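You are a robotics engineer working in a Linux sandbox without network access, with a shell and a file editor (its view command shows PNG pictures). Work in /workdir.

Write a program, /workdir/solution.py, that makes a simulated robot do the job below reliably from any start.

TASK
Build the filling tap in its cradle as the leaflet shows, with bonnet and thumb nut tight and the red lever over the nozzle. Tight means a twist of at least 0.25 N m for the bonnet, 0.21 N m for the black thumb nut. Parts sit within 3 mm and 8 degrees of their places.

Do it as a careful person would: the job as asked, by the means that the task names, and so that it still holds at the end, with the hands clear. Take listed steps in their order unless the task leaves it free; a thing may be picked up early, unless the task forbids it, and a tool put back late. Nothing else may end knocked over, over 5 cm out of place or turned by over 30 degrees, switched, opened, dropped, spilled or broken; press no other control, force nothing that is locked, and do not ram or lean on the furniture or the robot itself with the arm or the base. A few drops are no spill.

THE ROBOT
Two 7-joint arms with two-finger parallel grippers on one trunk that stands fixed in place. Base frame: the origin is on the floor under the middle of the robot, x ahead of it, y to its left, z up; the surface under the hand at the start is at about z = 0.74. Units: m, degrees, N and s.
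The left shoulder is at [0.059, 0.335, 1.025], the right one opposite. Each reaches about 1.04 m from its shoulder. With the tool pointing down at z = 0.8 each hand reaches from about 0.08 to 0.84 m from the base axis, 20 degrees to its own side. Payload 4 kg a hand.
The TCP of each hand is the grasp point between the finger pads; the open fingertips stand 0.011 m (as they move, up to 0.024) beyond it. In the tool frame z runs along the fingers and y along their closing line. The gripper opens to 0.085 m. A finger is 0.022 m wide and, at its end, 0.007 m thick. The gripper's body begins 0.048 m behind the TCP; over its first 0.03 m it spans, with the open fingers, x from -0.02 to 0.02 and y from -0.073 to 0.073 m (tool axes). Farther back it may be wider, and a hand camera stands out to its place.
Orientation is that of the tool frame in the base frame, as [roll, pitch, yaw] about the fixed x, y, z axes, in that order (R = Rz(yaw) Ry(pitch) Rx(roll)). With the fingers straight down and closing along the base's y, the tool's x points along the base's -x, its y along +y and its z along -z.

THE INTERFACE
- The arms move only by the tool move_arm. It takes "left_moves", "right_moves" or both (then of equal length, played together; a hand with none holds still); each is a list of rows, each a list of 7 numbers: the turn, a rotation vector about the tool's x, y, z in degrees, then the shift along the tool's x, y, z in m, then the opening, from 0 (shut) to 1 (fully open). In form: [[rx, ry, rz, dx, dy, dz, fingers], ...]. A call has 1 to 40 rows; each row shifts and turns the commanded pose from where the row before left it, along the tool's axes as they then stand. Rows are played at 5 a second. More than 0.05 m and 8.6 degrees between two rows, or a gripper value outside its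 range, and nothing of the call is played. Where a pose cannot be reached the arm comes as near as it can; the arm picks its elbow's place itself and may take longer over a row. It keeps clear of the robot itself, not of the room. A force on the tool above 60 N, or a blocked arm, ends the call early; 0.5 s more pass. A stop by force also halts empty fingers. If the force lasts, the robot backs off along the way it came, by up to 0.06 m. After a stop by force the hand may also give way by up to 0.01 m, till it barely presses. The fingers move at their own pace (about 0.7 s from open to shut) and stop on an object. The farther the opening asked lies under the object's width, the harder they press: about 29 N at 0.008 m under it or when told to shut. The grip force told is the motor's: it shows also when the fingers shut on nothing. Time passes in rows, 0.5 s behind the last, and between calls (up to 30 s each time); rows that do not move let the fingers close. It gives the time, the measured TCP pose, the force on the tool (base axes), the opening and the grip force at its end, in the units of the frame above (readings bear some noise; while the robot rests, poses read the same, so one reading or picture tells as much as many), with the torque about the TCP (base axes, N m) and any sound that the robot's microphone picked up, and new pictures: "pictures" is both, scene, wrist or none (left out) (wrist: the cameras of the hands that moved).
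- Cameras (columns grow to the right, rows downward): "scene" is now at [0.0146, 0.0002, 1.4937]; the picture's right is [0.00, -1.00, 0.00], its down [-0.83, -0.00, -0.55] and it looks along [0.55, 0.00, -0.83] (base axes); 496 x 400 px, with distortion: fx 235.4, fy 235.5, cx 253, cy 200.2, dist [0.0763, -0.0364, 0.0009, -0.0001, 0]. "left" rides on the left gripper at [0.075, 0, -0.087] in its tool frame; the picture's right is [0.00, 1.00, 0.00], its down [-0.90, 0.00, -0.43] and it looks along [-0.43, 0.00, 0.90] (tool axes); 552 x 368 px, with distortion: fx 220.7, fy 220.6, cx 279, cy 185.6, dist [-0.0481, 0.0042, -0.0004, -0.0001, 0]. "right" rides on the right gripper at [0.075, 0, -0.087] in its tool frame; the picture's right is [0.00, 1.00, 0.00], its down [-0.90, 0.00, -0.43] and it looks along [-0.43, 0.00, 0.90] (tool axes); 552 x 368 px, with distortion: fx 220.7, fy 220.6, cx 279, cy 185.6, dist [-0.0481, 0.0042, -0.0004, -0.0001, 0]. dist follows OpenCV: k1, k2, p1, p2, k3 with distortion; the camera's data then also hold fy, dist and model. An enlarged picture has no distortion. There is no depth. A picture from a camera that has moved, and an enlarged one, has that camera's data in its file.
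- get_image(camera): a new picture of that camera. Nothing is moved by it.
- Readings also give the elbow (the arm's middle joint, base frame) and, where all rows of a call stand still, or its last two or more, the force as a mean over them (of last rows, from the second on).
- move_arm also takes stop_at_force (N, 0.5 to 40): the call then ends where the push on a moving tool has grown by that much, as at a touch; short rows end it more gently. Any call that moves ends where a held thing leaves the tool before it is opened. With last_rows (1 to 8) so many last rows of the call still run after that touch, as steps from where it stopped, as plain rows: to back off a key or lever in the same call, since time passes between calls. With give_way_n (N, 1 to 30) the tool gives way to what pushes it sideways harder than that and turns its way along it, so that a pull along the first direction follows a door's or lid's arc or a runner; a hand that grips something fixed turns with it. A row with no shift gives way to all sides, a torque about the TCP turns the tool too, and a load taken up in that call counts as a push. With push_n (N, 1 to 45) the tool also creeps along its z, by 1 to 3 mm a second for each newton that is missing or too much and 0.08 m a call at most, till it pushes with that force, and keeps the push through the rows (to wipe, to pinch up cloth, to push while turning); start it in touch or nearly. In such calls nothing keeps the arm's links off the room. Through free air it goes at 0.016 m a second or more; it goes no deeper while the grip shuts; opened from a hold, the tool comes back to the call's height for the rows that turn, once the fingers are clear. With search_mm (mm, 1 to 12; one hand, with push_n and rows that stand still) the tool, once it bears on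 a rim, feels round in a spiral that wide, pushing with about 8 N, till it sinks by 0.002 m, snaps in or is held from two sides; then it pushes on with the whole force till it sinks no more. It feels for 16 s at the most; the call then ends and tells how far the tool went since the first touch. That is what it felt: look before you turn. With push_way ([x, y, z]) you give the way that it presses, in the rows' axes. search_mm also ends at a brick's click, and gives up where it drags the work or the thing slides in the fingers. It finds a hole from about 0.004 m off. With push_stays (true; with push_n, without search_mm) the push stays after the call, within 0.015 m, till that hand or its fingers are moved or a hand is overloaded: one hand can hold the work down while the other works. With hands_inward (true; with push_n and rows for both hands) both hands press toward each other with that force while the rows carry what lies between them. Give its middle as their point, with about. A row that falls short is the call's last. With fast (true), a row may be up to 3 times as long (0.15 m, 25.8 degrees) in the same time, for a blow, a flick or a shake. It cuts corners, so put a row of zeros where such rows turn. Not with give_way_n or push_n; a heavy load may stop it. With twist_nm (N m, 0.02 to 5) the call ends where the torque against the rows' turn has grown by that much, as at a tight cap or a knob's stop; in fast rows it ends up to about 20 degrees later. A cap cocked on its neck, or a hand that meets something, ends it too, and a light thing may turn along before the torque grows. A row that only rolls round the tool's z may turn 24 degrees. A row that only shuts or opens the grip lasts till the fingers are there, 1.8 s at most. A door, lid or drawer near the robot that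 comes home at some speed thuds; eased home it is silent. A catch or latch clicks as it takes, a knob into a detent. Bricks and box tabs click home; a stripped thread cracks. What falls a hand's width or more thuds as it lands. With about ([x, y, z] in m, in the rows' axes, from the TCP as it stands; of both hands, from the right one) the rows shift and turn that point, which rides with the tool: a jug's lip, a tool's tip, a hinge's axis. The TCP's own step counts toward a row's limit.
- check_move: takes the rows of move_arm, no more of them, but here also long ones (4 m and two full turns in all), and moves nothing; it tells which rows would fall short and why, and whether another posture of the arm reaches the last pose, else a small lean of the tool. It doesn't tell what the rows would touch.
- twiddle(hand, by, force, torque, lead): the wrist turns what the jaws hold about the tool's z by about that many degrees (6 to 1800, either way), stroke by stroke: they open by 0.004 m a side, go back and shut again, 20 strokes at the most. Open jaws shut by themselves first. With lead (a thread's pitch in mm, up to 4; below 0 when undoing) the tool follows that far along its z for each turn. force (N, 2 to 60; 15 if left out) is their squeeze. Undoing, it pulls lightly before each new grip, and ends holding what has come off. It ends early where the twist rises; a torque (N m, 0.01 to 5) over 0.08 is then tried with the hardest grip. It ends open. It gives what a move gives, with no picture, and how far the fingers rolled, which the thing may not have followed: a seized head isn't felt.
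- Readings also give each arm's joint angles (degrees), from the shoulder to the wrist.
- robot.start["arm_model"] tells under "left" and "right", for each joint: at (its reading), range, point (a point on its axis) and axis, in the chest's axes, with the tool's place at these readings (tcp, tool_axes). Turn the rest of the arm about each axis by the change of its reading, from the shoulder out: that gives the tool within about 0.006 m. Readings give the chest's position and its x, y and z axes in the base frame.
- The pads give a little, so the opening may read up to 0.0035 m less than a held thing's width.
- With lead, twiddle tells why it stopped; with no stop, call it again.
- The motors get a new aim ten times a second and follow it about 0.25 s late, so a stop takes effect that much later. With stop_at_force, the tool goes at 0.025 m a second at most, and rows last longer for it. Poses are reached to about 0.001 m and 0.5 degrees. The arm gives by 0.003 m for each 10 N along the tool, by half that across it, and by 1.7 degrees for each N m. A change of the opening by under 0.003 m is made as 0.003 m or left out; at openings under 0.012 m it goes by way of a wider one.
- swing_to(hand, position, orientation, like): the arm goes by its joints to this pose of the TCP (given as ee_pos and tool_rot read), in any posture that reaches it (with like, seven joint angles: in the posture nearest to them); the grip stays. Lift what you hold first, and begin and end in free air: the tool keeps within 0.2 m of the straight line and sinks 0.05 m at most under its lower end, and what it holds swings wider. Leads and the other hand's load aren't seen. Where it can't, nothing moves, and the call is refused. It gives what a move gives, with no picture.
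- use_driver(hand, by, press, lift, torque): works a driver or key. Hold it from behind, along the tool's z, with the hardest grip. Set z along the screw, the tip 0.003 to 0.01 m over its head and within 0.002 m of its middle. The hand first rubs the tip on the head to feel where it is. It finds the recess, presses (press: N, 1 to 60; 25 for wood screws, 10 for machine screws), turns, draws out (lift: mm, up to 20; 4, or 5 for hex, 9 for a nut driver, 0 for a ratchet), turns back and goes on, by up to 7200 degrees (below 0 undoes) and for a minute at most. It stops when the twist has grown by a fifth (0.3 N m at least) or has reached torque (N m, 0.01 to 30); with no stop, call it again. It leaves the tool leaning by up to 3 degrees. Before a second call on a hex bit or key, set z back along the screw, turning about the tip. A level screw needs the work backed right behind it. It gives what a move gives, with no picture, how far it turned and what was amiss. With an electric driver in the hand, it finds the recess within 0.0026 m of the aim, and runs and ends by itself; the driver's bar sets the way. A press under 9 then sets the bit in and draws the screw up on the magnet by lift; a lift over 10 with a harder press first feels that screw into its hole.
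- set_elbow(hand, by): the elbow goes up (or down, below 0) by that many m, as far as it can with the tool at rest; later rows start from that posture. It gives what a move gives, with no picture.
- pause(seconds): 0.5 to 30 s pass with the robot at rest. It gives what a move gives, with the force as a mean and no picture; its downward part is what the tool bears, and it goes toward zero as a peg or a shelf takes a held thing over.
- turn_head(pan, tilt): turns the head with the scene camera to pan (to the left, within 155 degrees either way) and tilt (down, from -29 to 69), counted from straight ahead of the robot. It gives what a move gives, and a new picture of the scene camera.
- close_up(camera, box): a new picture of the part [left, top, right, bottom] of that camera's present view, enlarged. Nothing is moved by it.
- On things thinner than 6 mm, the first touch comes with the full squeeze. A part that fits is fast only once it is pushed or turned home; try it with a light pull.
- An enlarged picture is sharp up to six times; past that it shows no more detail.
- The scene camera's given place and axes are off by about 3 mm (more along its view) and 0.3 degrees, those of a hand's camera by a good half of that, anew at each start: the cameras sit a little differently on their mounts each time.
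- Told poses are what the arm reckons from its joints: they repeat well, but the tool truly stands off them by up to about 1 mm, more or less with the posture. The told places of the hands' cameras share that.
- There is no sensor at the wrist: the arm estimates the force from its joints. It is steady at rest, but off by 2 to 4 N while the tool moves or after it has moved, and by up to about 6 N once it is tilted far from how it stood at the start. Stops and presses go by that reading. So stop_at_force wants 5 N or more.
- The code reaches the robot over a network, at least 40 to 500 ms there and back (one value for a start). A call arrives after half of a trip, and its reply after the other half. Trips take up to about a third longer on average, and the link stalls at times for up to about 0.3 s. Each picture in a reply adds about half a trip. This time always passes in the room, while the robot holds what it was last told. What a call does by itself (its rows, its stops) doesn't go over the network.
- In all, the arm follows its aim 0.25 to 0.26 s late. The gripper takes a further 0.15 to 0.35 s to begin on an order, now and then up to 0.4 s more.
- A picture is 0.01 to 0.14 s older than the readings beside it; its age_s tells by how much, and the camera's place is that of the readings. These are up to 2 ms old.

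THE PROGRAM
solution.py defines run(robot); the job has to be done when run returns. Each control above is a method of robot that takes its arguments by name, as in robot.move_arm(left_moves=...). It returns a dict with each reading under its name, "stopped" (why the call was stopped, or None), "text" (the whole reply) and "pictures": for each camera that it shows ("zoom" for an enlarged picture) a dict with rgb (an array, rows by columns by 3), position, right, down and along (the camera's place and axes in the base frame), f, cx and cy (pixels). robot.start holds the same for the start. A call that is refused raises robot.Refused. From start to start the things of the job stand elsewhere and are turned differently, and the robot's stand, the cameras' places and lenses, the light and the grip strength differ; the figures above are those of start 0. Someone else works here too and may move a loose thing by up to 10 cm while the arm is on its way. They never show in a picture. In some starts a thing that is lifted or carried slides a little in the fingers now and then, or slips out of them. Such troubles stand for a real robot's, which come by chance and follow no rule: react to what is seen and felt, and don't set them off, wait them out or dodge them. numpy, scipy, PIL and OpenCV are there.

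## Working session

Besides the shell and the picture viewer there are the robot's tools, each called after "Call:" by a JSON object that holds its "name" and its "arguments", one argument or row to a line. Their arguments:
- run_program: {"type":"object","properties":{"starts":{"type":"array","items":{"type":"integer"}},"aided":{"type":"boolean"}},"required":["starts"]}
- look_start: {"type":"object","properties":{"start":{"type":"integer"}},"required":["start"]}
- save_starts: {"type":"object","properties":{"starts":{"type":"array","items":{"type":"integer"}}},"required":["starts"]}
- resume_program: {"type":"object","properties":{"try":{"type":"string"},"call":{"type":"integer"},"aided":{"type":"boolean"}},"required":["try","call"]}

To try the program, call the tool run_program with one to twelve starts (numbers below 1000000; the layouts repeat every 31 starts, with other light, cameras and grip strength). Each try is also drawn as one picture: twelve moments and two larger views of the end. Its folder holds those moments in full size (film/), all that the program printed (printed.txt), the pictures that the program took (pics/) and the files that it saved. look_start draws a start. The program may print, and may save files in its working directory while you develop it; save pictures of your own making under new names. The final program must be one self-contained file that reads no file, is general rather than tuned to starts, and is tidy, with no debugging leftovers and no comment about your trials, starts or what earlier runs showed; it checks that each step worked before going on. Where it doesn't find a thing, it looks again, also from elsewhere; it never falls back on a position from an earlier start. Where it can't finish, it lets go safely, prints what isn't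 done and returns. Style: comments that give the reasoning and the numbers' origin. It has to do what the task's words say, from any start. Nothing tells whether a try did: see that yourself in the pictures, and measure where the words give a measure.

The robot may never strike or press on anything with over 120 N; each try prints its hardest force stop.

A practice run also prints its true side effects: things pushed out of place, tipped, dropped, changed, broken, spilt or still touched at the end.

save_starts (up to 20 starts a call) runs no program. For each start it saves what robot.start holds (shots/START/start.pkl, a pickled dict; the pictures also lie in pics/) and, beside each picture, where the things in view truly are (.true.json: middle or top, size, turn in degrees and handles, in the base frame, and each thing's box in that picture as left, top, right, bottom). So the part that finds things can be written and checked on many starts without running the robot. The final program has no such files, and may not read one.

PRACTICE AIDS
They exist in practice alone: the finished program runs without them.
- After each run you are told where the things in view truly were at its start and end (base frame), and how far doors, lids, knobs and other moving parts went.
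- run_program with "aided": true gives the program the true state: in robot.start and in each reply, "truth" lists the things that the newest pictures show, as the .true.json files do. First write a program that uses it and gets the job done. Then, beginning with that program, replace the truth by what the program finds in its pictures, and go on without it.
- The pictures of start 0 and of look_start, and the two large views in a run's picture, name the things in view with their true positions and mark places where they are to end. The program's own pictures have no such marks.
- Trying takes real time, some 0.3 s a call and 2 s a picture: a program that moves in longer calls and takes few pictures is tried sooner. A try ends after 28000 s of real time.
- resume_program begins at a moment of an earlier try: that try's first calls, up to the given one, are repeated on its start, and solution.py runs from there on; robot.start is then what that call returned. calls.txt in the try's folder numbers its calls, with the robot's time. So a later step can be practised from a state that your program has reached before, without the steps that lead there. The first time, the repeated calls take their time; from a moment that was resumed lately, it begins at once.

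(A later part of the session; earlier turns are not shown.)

```bash
cd /workdir; cat dev/xlib.py; cat dev/vis.py; cat dev/mont.py; cat lay.py
```

```text
import numpy as np, pickle, cv2, time
from scipy.spatial.transform import Rotation as Rot
from PIL import Image
np.set_printoptions(precision=4,suppress=True,linewidth=200)
DOWN=np.array([[-1.,0,0],[0,1,0],[0,0,-1]])
def Rz(a): return Rot.from_euler('z',a,degrees=True).as_matrix()
def Ry(a): return Rot.from_euler('y',a,degrees=True).as_matrix()
def Rx(a): return Rot.from_euler('x',a,degrees=True).as_matrix()
def down(yaw=0,tilt=0): return Rz(yaw)@Ry(tilt)@DOWN
CAMP=np.array([.075,0,-.087]); CAMA=np.array([-.4334,0,.9012])
class Arm:
    def __init__(s,robot,h):
        s.r=robot;s.h=h;s.upd(robot.start);s.g=min(1,s.gap/.085);s.cp=s.p.copy();s.cR=s.R.copy()
    def upd(s,r):
        s.last=r
        s.p=np.array(r[s.h+'_ee_pos']);s.R=Rot.from_euler('xyz',r[s.h+'_tool_rot'],degrees=True).as_matrix()
        s.gap=r[s.h+'_finger_gap'];s.F=np.array(r[s.h+'_force']);s.M=np.array(r[s.h+'_moment'])
    def show(s,tag=''):
        r=s.last
        print(tag,s.h,'t',r['clock'],'p',s.p,'rot',r[s.h+'_tool_rot'],'gap',s.gap,r[s.h+'_grip_force'],'F',s.F,'M',s.M,'stop',r['stopped'],'J',r[s.h+'_joint angles'])
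    def sync(s): s.cp=s.p.copy();s.cR=s.R.copy()
    def rows(s,p,R,g,step=.04,ang=8):
        rv=Rot.from_matrix(s.cR.T@R).as_rotvec(degrees=True)
        n=max(1,int(np.ceil(max(np.linalg.norm(p-s.cp)/step,np.linalg.norm(rv)/ang))))
        out=[];Rc=s.cR;d=(p-s.cp)/n;dR=Rot.from_rotvec(rv/n,degrees=True).as_matrix()
        for i in range(n):
            out.append([*map(float,rv/n),*map(float,Rc.T@d),float(g)]);Rc=Rc@dR
        return out
    def go(s,p=None,R=None,gap=None,step=.04,ang=8,wait=0,**kw):
        p=s.cp if p is None else np.array(p,float);R=s.cR if R is None else R
        if gap is not None: s.g=float(np.clip(gap/.085,0,1))
        rows=s.rows(p,R,s.g,step,ang)+[[0,0,0,0,0,0,s.g]]*wait
        for i in range(0,len(rows),40):
            r=s.r.move_arm(**{s.h+'_moves':rows[i:i+40]},**kw);s.upd(r)
            if r['stopped']: break
        s.cp=p.copy();s.cR=R.copy()
        if r['stopped'] or 'push_n' in kw or np.linalg.norm(s.p-s.cp)>.004 or Rot.from_matrix(s.R.T@s.cR).magnitude()>.03: print('  (resync)',r['text'][:300].split('clock')[0]);s.sync()
        return r
    def camat(s,target,dist,yaw=0,tilt=0):
        R=down(yaw,tilt); c=np.array(target)-R@CAMA*dist
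        return c-R@CAMP,R
    def zoom(s,target,half,name):
        R=s.R; c=s.p+R@CAMP
        v=np.array(target)-c; z=v@(R@CAMA); x=v@(R@[0,1,0]); y=v@(R@[-.9012,0,-.4334])
        u=279+220.7*x/z; w=185.6+220.7*y/z; h=max(220.7*half/z,368/12)
        b=[u-h*1.5,w-h,u+h*1.5,w+h]
        b=[max(0,b[0]),max(0,b[1]),min(551,b[2]),min(367,b[3])]
        r=s.r.close_up(camera=s.h,box=[int(round(x)) for x in b]);save(r,name);return r
def save(r,name):
    for k,p in r['pictures'].items():
        Image.fromarray(p['rgb']).save(f'x_{name}_{k}.png'); pickle.dump(dict(p,truth=r.get('truth')),open(f'x_{name}_{k}.pkl','wb'))
def T(r,name,i=0): return [t for t in r['truth'] if t['name']==name][i]
class Kin:
    def __init__(s,st,h):
        m=st['arm_model'][h];A=np.array(st['chest axes']).T;c=np.array(st['chest position'])
        s.at=np.array(m['at']);s.pt=np.array(m['point'])@A.T+c;s.ax=np.array(m['axis'])@A.T
        s.ax/=np.linalg.norm(s.ax,axis=1)[:,None]
        s.p=np.array(st[h+'_ee_pos']);s.R=Rot.from_euler('xyz',st[h+'_tool_rot'],degrees=True).as_matrix();s.lim=np.array(m['range'])
    def fk(s,q):
        R=np.eye(3);t=np.zeros(3);pts=[];axs=[]
        for a,p,d in zip(s.ax,s.pt,np.radians(q-s.at)):
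            pts.append(R@p+t);axs.append(R@a);Q=cv2.Rodrigues(a*d)[0];t=t+R@(p-Q@p);R=R@Q
        return R@s.p+t,R@s.R,np.array(pts),np.array(axs)
    def ik(s,p,R,j7=0):
        v=p-s.pt[1];az=np.degrees(np.arctan2(v[1],v[0]))
        q=np.array([az*s.ax[0][2],45,0,70,0,65,j7],float);fr=[0,1,3,4,5,6]
        for it in range(60):
            pc,Rc,pts,axs=s.fk(q);e=np.r_[p-pc,.3*Rot.from_matrix(R@Rc.T).as_rotvec()]
            if np.linalg.norm(e)<1e-4: break
            J=np.hstack([np.cross(axs,pc-pts),.3*axs])[fr].T
            d=np.degrees(np.linalg.solve(J.T@J+1e-4*np.eye(6),J.T@e));q[fr]+=d*min(1,25/abs(d).max());q[3]=max(q[3],2)
        q[6]=(q[6]+180)%360-180
        return q,np.linalg.norm(e)
def rpy(R): return [float(x) for x in Rot.from_matrix(R).as_euler('xyz',degrees=True)]
def swing(A,K,p,R):
    q,e=K.ik(np.array(p),R);print('swing',q,e)
    A.upd(A.r.swing_to(hand=A.h,position=[float(x) for x in p],orientation=rpy(R),like=[float(x) for x in q]));A.sync();A.show('swung');print(A.last['text'][:200].split('clock')[0],A.last[A.h+'_elbow'])
def fine(A,p,R,n=4,verbose=True,tol=.00015):
    p=np.array(p,float);A.go(p,R,step=.02,wait=1)
    for i in range(n):
        e=p-A.p;r=Rot.from_matrix(R@A.R.T).as_rotvec(degrees=True)
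        if verbose: print('   err',e*1000,r)
        if np.linalg.norm(e)<tol and np.linalg.norm(r)<.15: break
        A.go(A.cp+e,Rot.from_rotvec(r,degrees=True).as_matrix()@A.cR,wait=1)
    return A
def txt(r): return r['text'].split('clock')[0]+' | '+r['text'].split('head pan')[-1][20:200]
def tr(r,*names):
    for t in r.get('truth',[]):
        if t['name'] in names: print('   T',t['name'],t['centre'],t.get('yaw'),t.get('tilt'),t.get('foot_top_z'))
def tip(g): return .0102+np.sqrt(.05705**2-(g/2-.005)**2)-.043
def H(h): return down(h-180)
import numpy as np,cv2,pickle,glob
from scipy.spatial.transform import Rotation as Rot
from scipy.optimize import least_squares
from scipy.ndimage import map_coordinates,gaussian_filter
from PIL import Image,ImageDraw
np.set_printoptions(precision=4,suppress=True,linewidth=200)
class V:
    def __init__(s,p,cal=None):
        if isinstance(p,str): s.name=p;p=pickle.load(open(p,'rb'))
        s.d=p;s.rgb=p['rgb'];s.R0=np.array([p['right'],p['down'],p['along']]).T
        u,_,vt=np.linalg.svd(s.R0);s.R0=u@vt
        s.c0=np.array(p['position']);s.f=p['f'];s.cx=p['cx'];s.cy=p['cy'];s.set(np.zeros(6) if cal is None else cal)
        s.sm=gaussian_filter(s.rgb.astype(float),(1,1,0))
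    def set(s,cal):
        s.c=s.c0+s.R0@cal[:3];s.R=s.R0@Rot.from_rotvec(cal[3:]).as_matrix()
    def proj(s,P):
        q=(np.asarray(P)-s.c)@s.R
        return np.stack([s.cx+s.f*q[...,0]/q[...,2],s.cy+s.f*q[...,1]/q[...,2]],-1)
    def ray(s,uv):
        uv=np.asarray(uv,float)
        return np.stack([(uv[...,0]-s.cx)/s.f,(uv[...,1]-s.cy)/s.f,np.ones(uv.shape[:-1])],-1)@s.R.T
    def onz(s,uv,z):
        d=s.ray(uv);return s.c+d*((z-s.c[2])/d[...,2])[...,None]
    def plane(s,o,ex,ey,half,res=1e-4):
        hx,hy=(half,half) if np.isscalar(half) else half
        a=np.arange(-hx,hx+1e-9,res);b=np.arange(-hy,hy+1e-9,res)
        P=np.array(o)+a[None,:,None]*np.array(ex)-b[:,None,None]*np.array(ey)
        uv=s.proj(P).astype(np.float32)
        return cv2.remap(s.rgb,uv[...,0],uv[...,1],cv2.INTER_CUBIC)
def grid(im,half,res,step=.005):
    hx,hy=(half,half) if np.isscalar(half) else half
    I=Image.fromarray(im);d=ImageDraw.Draw(I,'RGBA')
    for k in range(-60,61):
        x=(k*step+hx)/res;y=(hy-k*step)/res
        c=(255,255,0,110) if k%2==0 else (0,255,255,50)
        if 0<=x<I.width: d.line([x,0,x,I.height],fill=c);d.text((x+2,2),str(int(round(k*step*1000))),fill=(255,255,0))
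        if 0<=y<I.height: d.line([0,y,I.width,y],fill=c);d.text((2,y+1),str(int(round(k*step*1000))),fill=(255,255,0))
    return np.array(I)
def circ(c,r,n=120):
    a=np.linspace(0,2*np.pi,n,endpoint=False)
    return np.array(c)+r*np.stack([np.cos(a),np.sin(a),0*a],1)
def edges(v,P,w,green=False):
    uv=v.proj(P);t=np.roll(uv,-1,0)-np.roll(uv,1,0);t/=np.linalg.norm(t,axis=1)[:,None];n=np.stack([t[:,1],-t[:,0]],1)
    n*=np.sign(((uv-uv.mean(0))*n).sum(1))[:,None]
    s=np.arange(-w,w+.01,.25);q=uv[:,None]+s[None,:,None]*n[:,None]
    I=np.stack([map_coordinates(v.sm[...,k],[q[...,1],q[...,0]],order=1,cval=np.nan) for k in range(3)],-1)
    if green: g=np.gradient(I[...,1]-I[...,0]*1.2,axis=1)
    else: g=np.linalg.norm(np.gradient(I,axis=1),axis=2)
    ok=~np.isnan(g).any(1);g=np.nan_to_num(g);k=g.argmax(1)
    ok&=(k>0)&(k<len(s)-1)&(g.max(1)>.5)
    return (uv+s[k][:,None]*n)[ok]
def calib(vs,x0,fixz=None):
    x=np.r_[x0,.0346,np.zeros(6)]
    for w in (25,20,10,5,3,2):
        E=[]
        for v in vs: v.set(x[4:]);E.append(edges(v,circ(x[:3],x[3]),w,w>4))
        def res(x):
            o=[]
            for v,e in zip(vs,E):
                v.set(x[4:]);o.append((np.linalg.norm(v.onz(e,x[2])[:,:2]-x[:2],axis=1)-x[3])*1000)
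            return np.concatenate(o+[x[4:7]*1000/2*.05,x[7:]/.003*.05,[(x[2]-x0[2])*1e6,(x[3]-.0346)*1e5]])
        r=least_squares(res,x,loss='cauchy',f_scale=.03*w,x_scale=.001);x=r.x
    print('cal',x*1000,np.median(abs(r.fun)))
    return x
def vert(v,c,half,res=1e-4):
    d=np.array(c)-v.c;d[2]=0;d/=np.linalg.norm(d)
    return v.plane(c,[d[1],-d[0],0],[0,0,1],half,res)
def fitc(vs,c,r,ws=(12,6,3,2),green=False,fixr=False):
    x=np.r_[c,r]
    for w in ws:
        E=[edges(v,circ(x[:3],x[3]),w,green) for v in vs]
        f=lambda x:np.concatenate([(np.linalg.norm(v.onz(e,x[2])[:,:2]-x[:2],axis=1)-x[3])*1000 for v,e in zip(vs,E)]+[[(x[3]-r)*1e5*fixr]])
        o=least_squares(f,x,loss='cauchy',f_scale=.03*w,x_scale=.001);x=o.x
    print('circle',np.round(x*1000,2),round(np.median(abs(o.fun)),3));return x
import sys,glob
from PIL import Image,ImageDraw
cols=int(sys.argv[1]);fs=[]
for a in sys.argv[2:]: fs+=sorted(glob.glob(a))
ims=[Image.open(f) for f in fs]
w=max(i.width for i in ims);h=max(i.height for i in ims)
m=Image.new('RGB',(w*cols,h*((len(ims)+cols-1)//cols)))
for k,(i,f) in enumerate(zip(ims,fs)):
    m.paste(i,(w*(k%cols),h*(k//cols)));ImageDraw.Draw(m).text((w*(k%cols)+3,h*(k//cols)+3),f.split('/')[-1],fill=(255,255,0))
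m.save('/tmp/m.png');print(m.size)
import json,sys,numpy as np,glob,pickle
for s in sys.argv[1:]:
    th={}
    for c in('scene','left','right'):
        for t in json.load(open(f'shots/{s}/pics/000_{c}.true.json'))['things']:
            th[(t['name'],tuple(t['centre']))]=t
    th=list(th.values())
    bs=[t for t in th if t['name']=='valve casting']
    if not bs: print(s,[t['name'] for t in th]);continue
    b=bs[0]
    a=np.radians(b['yaw']);R=np.array([[np.cos(a),-np.sin(a)],[np.sin(a),np.cos(a)]])
    st=pickle.load(open(f'shots/{s}/start.pkl','rb'))
    print('start',s,'casting',b['centre'],b['yaw'],b['size'],b['foot_top_z'],'chest',st['chest position'],st['head pan, tilt'],st['left_ee_pos'],st['right_ee_pos'])
    for t in sorted(th,key=lambda t:t['name']):
        if t is b: continue
        d=R.T@(np.array(t['centre'][:2])-b['centre'][:2])
        print('   %-16s'%t['name'],np.round(d*1000),round((t['yaw']-b['yaw']+180)%360-180),t['tilt'],np.round(np.array(t['size'])*1000),np.round((np.array(t['foot_top_z'])-b['foot_top_z'][0])*1000))
```

View /workdir/start0/pics/000_scene.png

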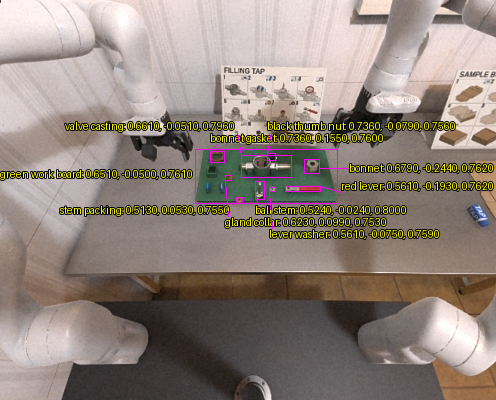

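```bash
cd /workdir; python3 dev/mont.py 4 'shots/*/pics/000_scene.png'; python3 lay.py 0 1 6 | cut -c1-200; python3 -c "
import pickle
s=pickle.load(open('shots/1/start.pkl','rb'))
print(s.keys()); print(s['arm_model']['left']); print({k:v for k,v in s['pictures']['scene'].items() if k!='rgb'}); print(s['text'])"; cat shots/1/pics/000_scene.true.json | head -60; ls runs/018_start0 runs/018_start0/*|head -60
```

```text
(1984, 1200)
start 0 casting [0.661, -0.051, 0.796] -90.0 [0.198, 0.07, 0.093] [0.75, 0.843] chest [-0.0001, 0.0001, 1.0247] [0.2, 56.4] [0.4894, 0.2359, 1.0089] [0.4765, -0.2611, 1.0738]
   ball stem        [ -27. -137.] -64 0 [ 27.  34. 101.] [  0. 101.]
   black thumb nut  [28. 75.] -146 0 [30. 30. 13.] [ 0. 13.]
   bonnet           [193.  18.] -25 0 [60. 60. 25.] [ 0. 25.]
   bonnet gasket    [-206.   75.] 0 0 [60. 60.  4.] [ 8. 12.]
   gland collar     [-150.  -38.] 6 0 [26. 26.  7.] [0. 7.]
   green work board [ -1. -10.] 0 0 [540. 280.  42.] [-10.  32.]
   lever washer     [  24. -100.] 0 0 [22. 22.  3.] [ 8. 11.]
   red lever        [ 142. -100.] 0 0 [134.  22.   8.] [ 8. 16.]
   seat ring        [-226.  -94.] 0 3 [ 5. 32. 32.] [-1. 33.]
   seat ring        [-171.  -94.] 0 3 [ 5. 32. 32.] [-1. 33.]
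   stem packing     [-104. -148.] 102 0 [20. 20. 10.] [ 0. 10.]
1 ['seat ring', 'seat ring', 'ball stem', 'bonnet gasket', 'stem packing', 'gland collar', 'lever washer', 'red lever', 'bonnet', 'black thumb nut', 'blue water sample', 'brown sample box left side', 
start 6 casting [0.661, 0.049, 0.796] -90.0 [0.198, 0.07, 0.093] [0.75, 0.843] chest [-0.0002, 0.0001, 1.0248] [6.3, 50.4] [0.5176, 0.3445, 1.0252] [0.4497, -0.0959, 1.1028]
   ball stem        [-216.  -15.] 0 0 [ 27.  34. 101.] [  0. 101.]
   black thumb nut  [184.  80.] -38 0 [30. 30. 13.] [ 0. 13.]
   bonnet           [78. 98.] 164 0 [60. 60. 25.] [ 0. 25.]
   bonnet gasket    [-206.   75.] 0 0 [60. 60.  4.] [ 8. 12.]
   gland collar     [-13. -64.] 20 0 [26. 26.  7.] [0. 7.]
   green work board [ -1. -10.] 0 0 [540. 280.  42.] [-10.  32.]
   lever washer     [  24. -100.] 0 0 [22. 22.  3.] [ 8. 11.]
   red lever        [ 142. -100.] 0 0 [134.  22.   8.] [ 8. 16.]
   seat ring        [-226.  -94.] 0 3 [ 5. 32. 32.] [-1. 33.]
   seat ring        [-171.  -94.] 0 3 [ 5. 32. 32.] [-1. 33.]
   stem packing     [  89. -146.] 30 0 [20. 20. 10.] [ 0. 10.]
dict_keys(['stopped', 'text', 'clock', 'left_ee_pos', 'left_tool_rot', 'left_force', 'left_moment', 'left_finger_gap', 'left_grip_force', 'left_joint angles', 'left_elbow', 'right_ee_pos', 'right_tool_rot', 'right_force', 'right_moment', 'right_finger_gap', 'right_grip_force', 'right_joint angles', 'right_elbow', 'chest position', 'chest axes', 'head pan, tilt', 'pictures', 'arm_model'])
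{'at': [20.34, 20.72, 39.14, 85.53, -13.19, 78.26, -160.37], 'range': [[-175.0, 175.0], [-126.0, 126.0], [-175.0, 175.0], [2.0, 145.0], [-175.0, 175.0], [-117.0, 117.0], [-175.0, 175.0]], 'point': [[0.06, 0.33, -0.1284], [0.0619, 0.335, 0.0], [0.1339, 0.3151, 0.1968], [0.2055, 0.2833, 0.3921], [0.3996, 0.346, 0.3489], [0.4974, 0.3807, 0.3276], [0.4979, 0.3806, 0.1602]], 'axis': [[0.0, 0.0, -1.0], [0.3476, 0.9376, 0.0], [0.3317, -0.123, 0.9353], [-0.2839, 0.9325, 0.2233], [0.9228, 0.329, -0.2006], [-0.3359, 0.9419, -0.0002], [0.0028, 0.0008, -1.0]], 'slides': [False, False, False, False, False, False, False], 'tcp': [0.4983, 0.3807, 0.0181], 'tool_axes': [[-1.0, 0.0, -0.0028], [0.0, 1.0, 0.0008], [0.0028, 0.0008, -1.0]]}
{'position': array([0.0102, 0.0287, 1.4954]), 'right': array([ 0.3973, -0.9177,  0.    ]), 'down': array([-0.7512, -0.3253, -0.5744]), 'along': array([ 0.5271,  0.2282, -0.8186]), 'f': 245.7, 'cx': 253.0, 'cy': 200.2, 'fy': 245.8, 'dist': array([ 0.0763, -0.0364,  0.0009, -0.0001,  0.    ]), 'model': 'radial', 'age_s': 0.042}
clock: 0.0
left_ee_pos: [0.4983, 0.3812, 1.0429]
left_tool_rot: [180.0, 0.2, 180.0]
left_force: [0.0, 0.0, 0.0]
left_moment: [0.0, 0.0, 0.0]
left_finger_gap: 0.0851
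left_grip_force: 0.0
left_joint angles: [20.3, 20.7, 39.1, 85.5, -13.2, 78.3, -160.4]
left_elbow: [0.205, 0.2829, 1.4172]
right_ee_pos: [0.4915, -0.5295, 1.0474]
right_tool_rot: [-180.0, 0.1, -180.0]
right_force: [0.0, 0.0, 0.0]
right_moment: [0.0, 0.0, 0.0]
right_finger_gap: 0.0851
right_grip_force: 0.0
right_joint angles: [3.4, 26.9, 46.2, 78.2, -19.3, 82.8, -138.0]
right_elbow: [0.2549, -0.3259, 1.3982]
chest position: [0.0, -0.0001, 1.0247]
chest axes: [[1.0, 0.0004, 0.0], [-0.0004, 1.0, 0.0], [0.0, 0.0, 1.0]]
head pan, tilt: [23.4, 54.9]
{"time_s": 0.0, "things": [{"name": "seat ring", "centre": [0.617, 0.325, 0.766], "size": [0.005, 0.032, 0.032], "yaw": -90.0, "tilt": 3, "foot_top_z": [0.749, 0.783], "box": [243, 164, 247, 172]}, {"name": "seat ring", "centre": [0.617, 0.27, 0.766], "size": [0.005, 0.032, 0.032], "yaw": -90.0, "tilt": 3, "foot_top_z": [0.749, 0.783], "box": [255, 168, 259, 175]}, {"name": "ball stem", "centre": [0.561, 0.451, 0.752], "size": [0.027, 0.034, 0.101], "yaw": -1.0, "tilt": 100, "foot_top_z": [0.724, 0.78], "box": [199, 167, 222, 175]}, {"name": "bonnet gasket", "centre": [0.786, 0.305, 0.76], "size": [0.06, 0.06, 0.004], "yaw": -90.0, "tilt": 0, "foot_top_z": [0.758, 0.762], "box": [258, 138, 272, 148]}, {"name": "stem packing", "centre": [0.714, 0.36, 0.755], "size": [0.02, 0.02, 0.01], "yaw": 146.0, "tilt": 0, "foot_top_z": [0.75, 0.76]}, {"name": "gland collar", "centre": [0.67, 0.362, 0.753], "size": [0.026, 0.026, 0.007], "yaw": 76.0, "tilt": 0, "foot_top_z": [0.75, 0.757], "box": [239, 155, 245, 161]}, {"name": "lever washer", "centre": [0.611, 0.075, 0.759], "size": [0.022, 0.022, 0.003], "yaw": -90.0, "tilt": 0, "foot_top_z": [0.758, 0.761], "box": [302, 186, 307, 191]}, {"name": "red lever", "centre": [0.611, -0.043, 0.762], "size":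 [0.134, 0.022, 0.008], "yaw": -90.0, "tilt": 0, "foot_top_z": [0.758, 0.766], "box": [317, 190, 356, 206]}, {"name": "bonnet", "centre": [0.826, 0.104, 0.762], "size": [0.06, 0.06, 0.025], "yaw": 9.0, "tilt": 0, "foot_top_z": [0.75, 0.775], "box": [305, 143, 320, 156]}, {"name": "black thumb nut", "centre": [0.812, -0.055, 0.756], "size": [0.03, 0.03, 0.013], "yaw": -7.0, "tilt": 0, "foot_top_z": [0.75, 0.763], "box": [346, 159, 354, 166]}, {"name": "blue water sample", "centre": [0.497, -0.645, 0.754], "size": [0.075, 0.028, 0.028], "yaw": -178.0, "tilt": 0, "foot_top_z": [0.74, 0.768]}, {"name": "brown sample box left side", "centre": [0.5, -0.732, 0.741], "moves": "turns", "axis": [1.0, 0.0, 0.0], "pivot": [0.5, -0.753, 0.741], "now": 0.0, "shut_open": [90.0, 0.0]}, {"name": "brown sample box left front ear", "centre": [0.409, -0.732, 0.741], "handles": [[0.388, -0.741, 0.741]], "moves": "turns", "axis": [0.0, 1.0, 0.0], "pivot": [0.436, -0.731, 0.741], "now": -0.0, "shut_open": [90.0, 0.0]}, {"name": "brown sample box left back ear", "centre": [0.587, -0.732, 0.741], "handles": [[0.605, -0.741, 0.741]], "moves": "turns", "axis": [0.0, -1.0, 0.0], "pivot": [0.563, -0.731, 0.741], "now": 0.0, "shut_open": [90.0, 0.0]}, {"name": "brown sample box left lid wing", "centre": [0.674, -0.742, 0.741], "handles": [[0.683, -0.731, 0.741]], "moves": "turns", "axis": [1.0, 0.0, 0.0], "pivot": [0.671, -0.758, 0.741], "now": 0.0, "shut_open": [90.0, 0.0]}, {"name": "brown sample box", "centre": [0.5, -0.835, 0.741], "size": [0.163, 0.133, 0.003], "yaw": -90.0, "tilt": 0, "foot_top_z": [0.74, 0.743]}]}runs/018_start0/calls.txt
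runs/018_start0/film.png
runs/018_start0/printed.txt
runs/018_start0/solution.py
runs/018_start0/x_nut1_zoom.pkl
runs/018_start0/x_nut1_zoom.png
runs/018_start0/x_nut2_zoom.pkl
runs/018_start0/x_nut2_zoom.png
runs/018_start0/x_nut30_zoom.pkl
runs/018_start0/x_nut30_zoom.png
runs/018_start0/x_nut31_zoom.pkl
runs/018_start0/x_nut31_zoom.png
runs/018_start0/x_nut32_zoom.pkl
runs/018_start0/x_nut32_zoom.png

runs/018_start0:
calls.txt
film
film.png
pics
printed.txt
solution.py
x_nut1_zoom.pkl
x_nut1_zoom.png
x_nut2_zoom.pkl
x_nut2_zoom.png
x_nut30_zoom.pkl
x_nut30_zoom.png
x_nut31_zoom.pkl
x_nut31_zoom.png
x_nut32_zoom.pkl
x_nut32_zoom.png

runs/018_start0/film:
00_430s.png
01_430s.png
02_456s.png
03_456s.png
04_534s.png
05_534s.png
06_594s.png
07_594s.png
08_663s.png
09_663s.png
10_663s.png
11_663s.png

runs/018_start0/pics:
284_zoom.json
284_zoom.png
295_zoom.json
295_zoom.png
297_zoom.json
297_zoom.png
300_zoom.json
300_zoom.png
303_zoom.json
303_zoom.png
306_zoom.json
306_zoom.png
```

View /tmp/m.png

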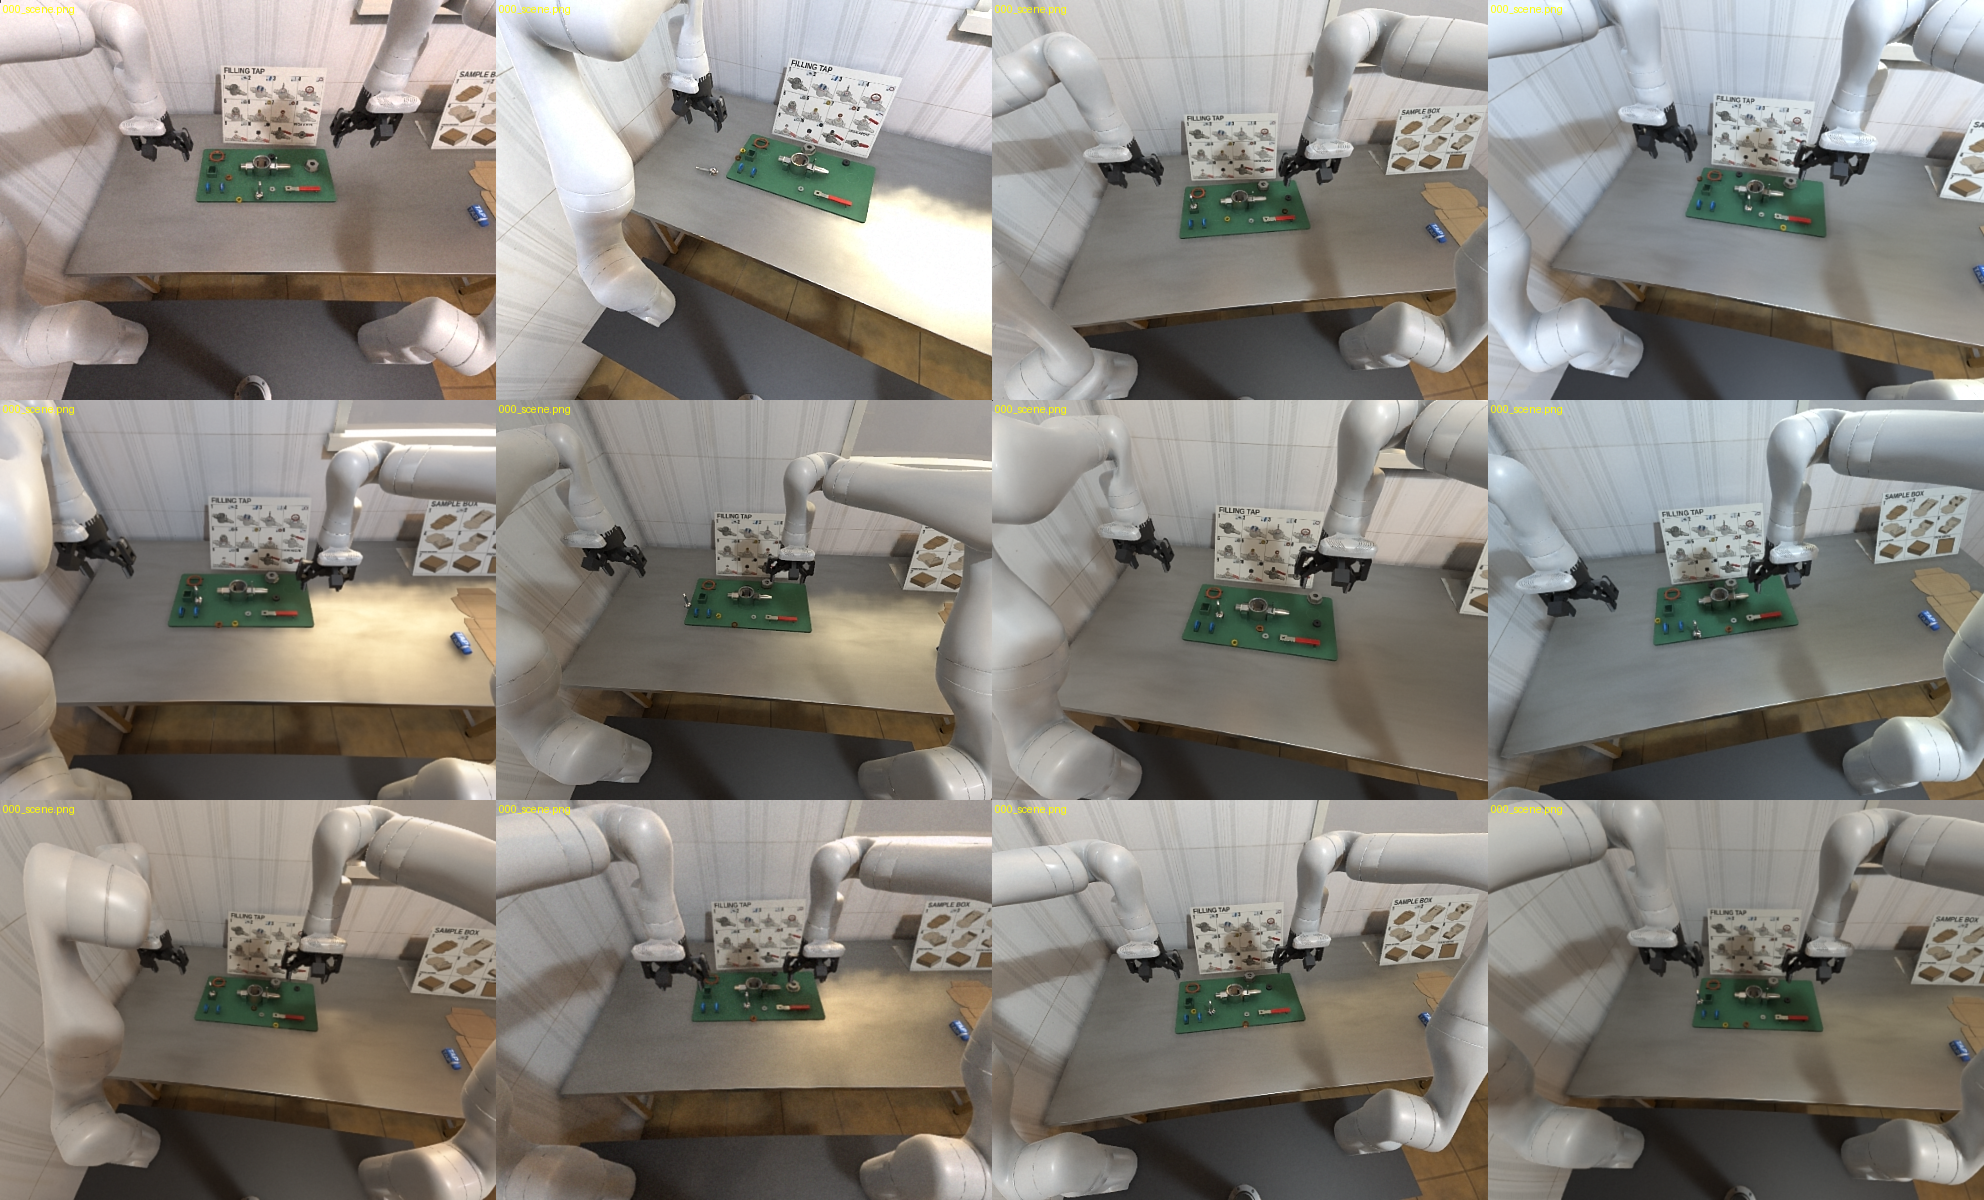

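```bash
cd /workdir; for d in runs/0*; do echo $d $(ls $d | grep '^x_.*png' | sed 's/^x_//;s/.png//' | tr '\n' ' '); done
```

```text
runs/002_start0
runs/003_start1
runs/004_start0 a0_right a1_right c0_zoom c1_zoom c2_zoom c3_zoom l0_zoom l1_zoom l2_zoom l3_zoom l4_zoom l5_zoom l6_zoom l7_zoom l8_zoom p0_zoom p1_zoom p2_zoom p3_zoom p4_zoom p5_zoom p6_zoom p7_zoom p8_zoom
runs/005_start9 c00_zoom c01_zoom c02_zoom c03_zoom c04_zoom c05_zoom c06_zoom c07_zoom c08_zoom c09_zoom c10_zoom c11_zoom
runs/006_start0 c00_zoom c01_zoom c02_zoom c03_zoom f0_zoom f1_zoom f2_zoom f3_zoom f4_zoom f5_zoom f6_zoom f7_zoom g0_zoom g1_zoom p00_zoom p01_zoom p02_zoom p03_zoom p10_zoom p11_zoom p12_zoom p13_zoom p20_zoom p21_zoom p22_zoom p23_zoom p30_zoom p31_zoom p32_zoom p33_zoom p40_zoom p41_zoom p42_zoom p43_zoom p50_zoom p51_zoom p52_zoom p53_zoom p60_zoom p61_zoom p62_zoom p63_zoom
runs/007_start0 s-1a_zoom s-1b_zoom s-1c_zoom s1a_zoom s1b_zoom s1c_zoom
runs/008_start0 a0_right a1_zoom a2_zoom a3_zoom a4_zoom a5_zoom
runs/009_start0 a0_zoom a1_zoom a2_zoom a3_zoom a4_zoom a5_zoom a6_zoom a7_zoom
runs/010_start0 a0_zoom a1_zoom a2_zoom a3_zoom a4_zoom a5_zoom a6_zoom a7_zoom a8_zoom
runs/011_start0 a0_zoom a1_zoom a2_zoom a3_zoom a5_zoom a6_zoom
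runs/012_start0 a0_zoom a1_zoom a2_zoom a3_zoom a5_zoom a6_zoom a70_zoom a71_zoom
runs/013_start0 a2_zoom a5_zoom
runs/014_start0 a0_zoom gla0_zoom gla1_zoom gla2_zoom gla3_zoom ste0_zoom ste1_zoom ste2_zoom ste3_zoom
runs/015_start0 l0_zoom l1_zoom l2_zoom l3_zoom l4_zoom l5_zoom l6_zoom lev0_zoom lev1_zoom lev2_zoom lev3_zoom
runs/016_start0 l30_zoom l31_zoom l32_zoom l33_zoom l4_zoom l5_zoom l6_zoom
runs/017_start0 lev1_zoom lev2_zoom lev3_zoom nut0_zoom nut1_zoom nut2_zoom nut30_zoom
runs/018_start0 nut1_zoom nut2_zoom nut30_zoom nut31_zoom nut32_zoom
runs/019_start0 a11_zoom a14_zoom a2_zoom a5_zoom a8_zoom b_zoom
runs/020_start0
runs/021_start0
```

```bash
cd /workdir; python3 dev/mont.py 4 'runs/006_start0/x_c0[01]_zoom.png' 'runs/006_start0/x_p?0_zoom.png' 'runs/006_start0/x_p?2_zoom.png'; cp /tmp/m.png /tmp/m1.png;  python3 dev/mont.py 4 'runs/007_start0/x_s1*_zoom.png' 'runs/008_start0/x_a*.png' 'runs/012_start0/x_a[0-6]_zoom.png' 'runs/014_start0/x_a0_zoom.png'
```

```text
(2208, 1488)
(2208, 1488)
```

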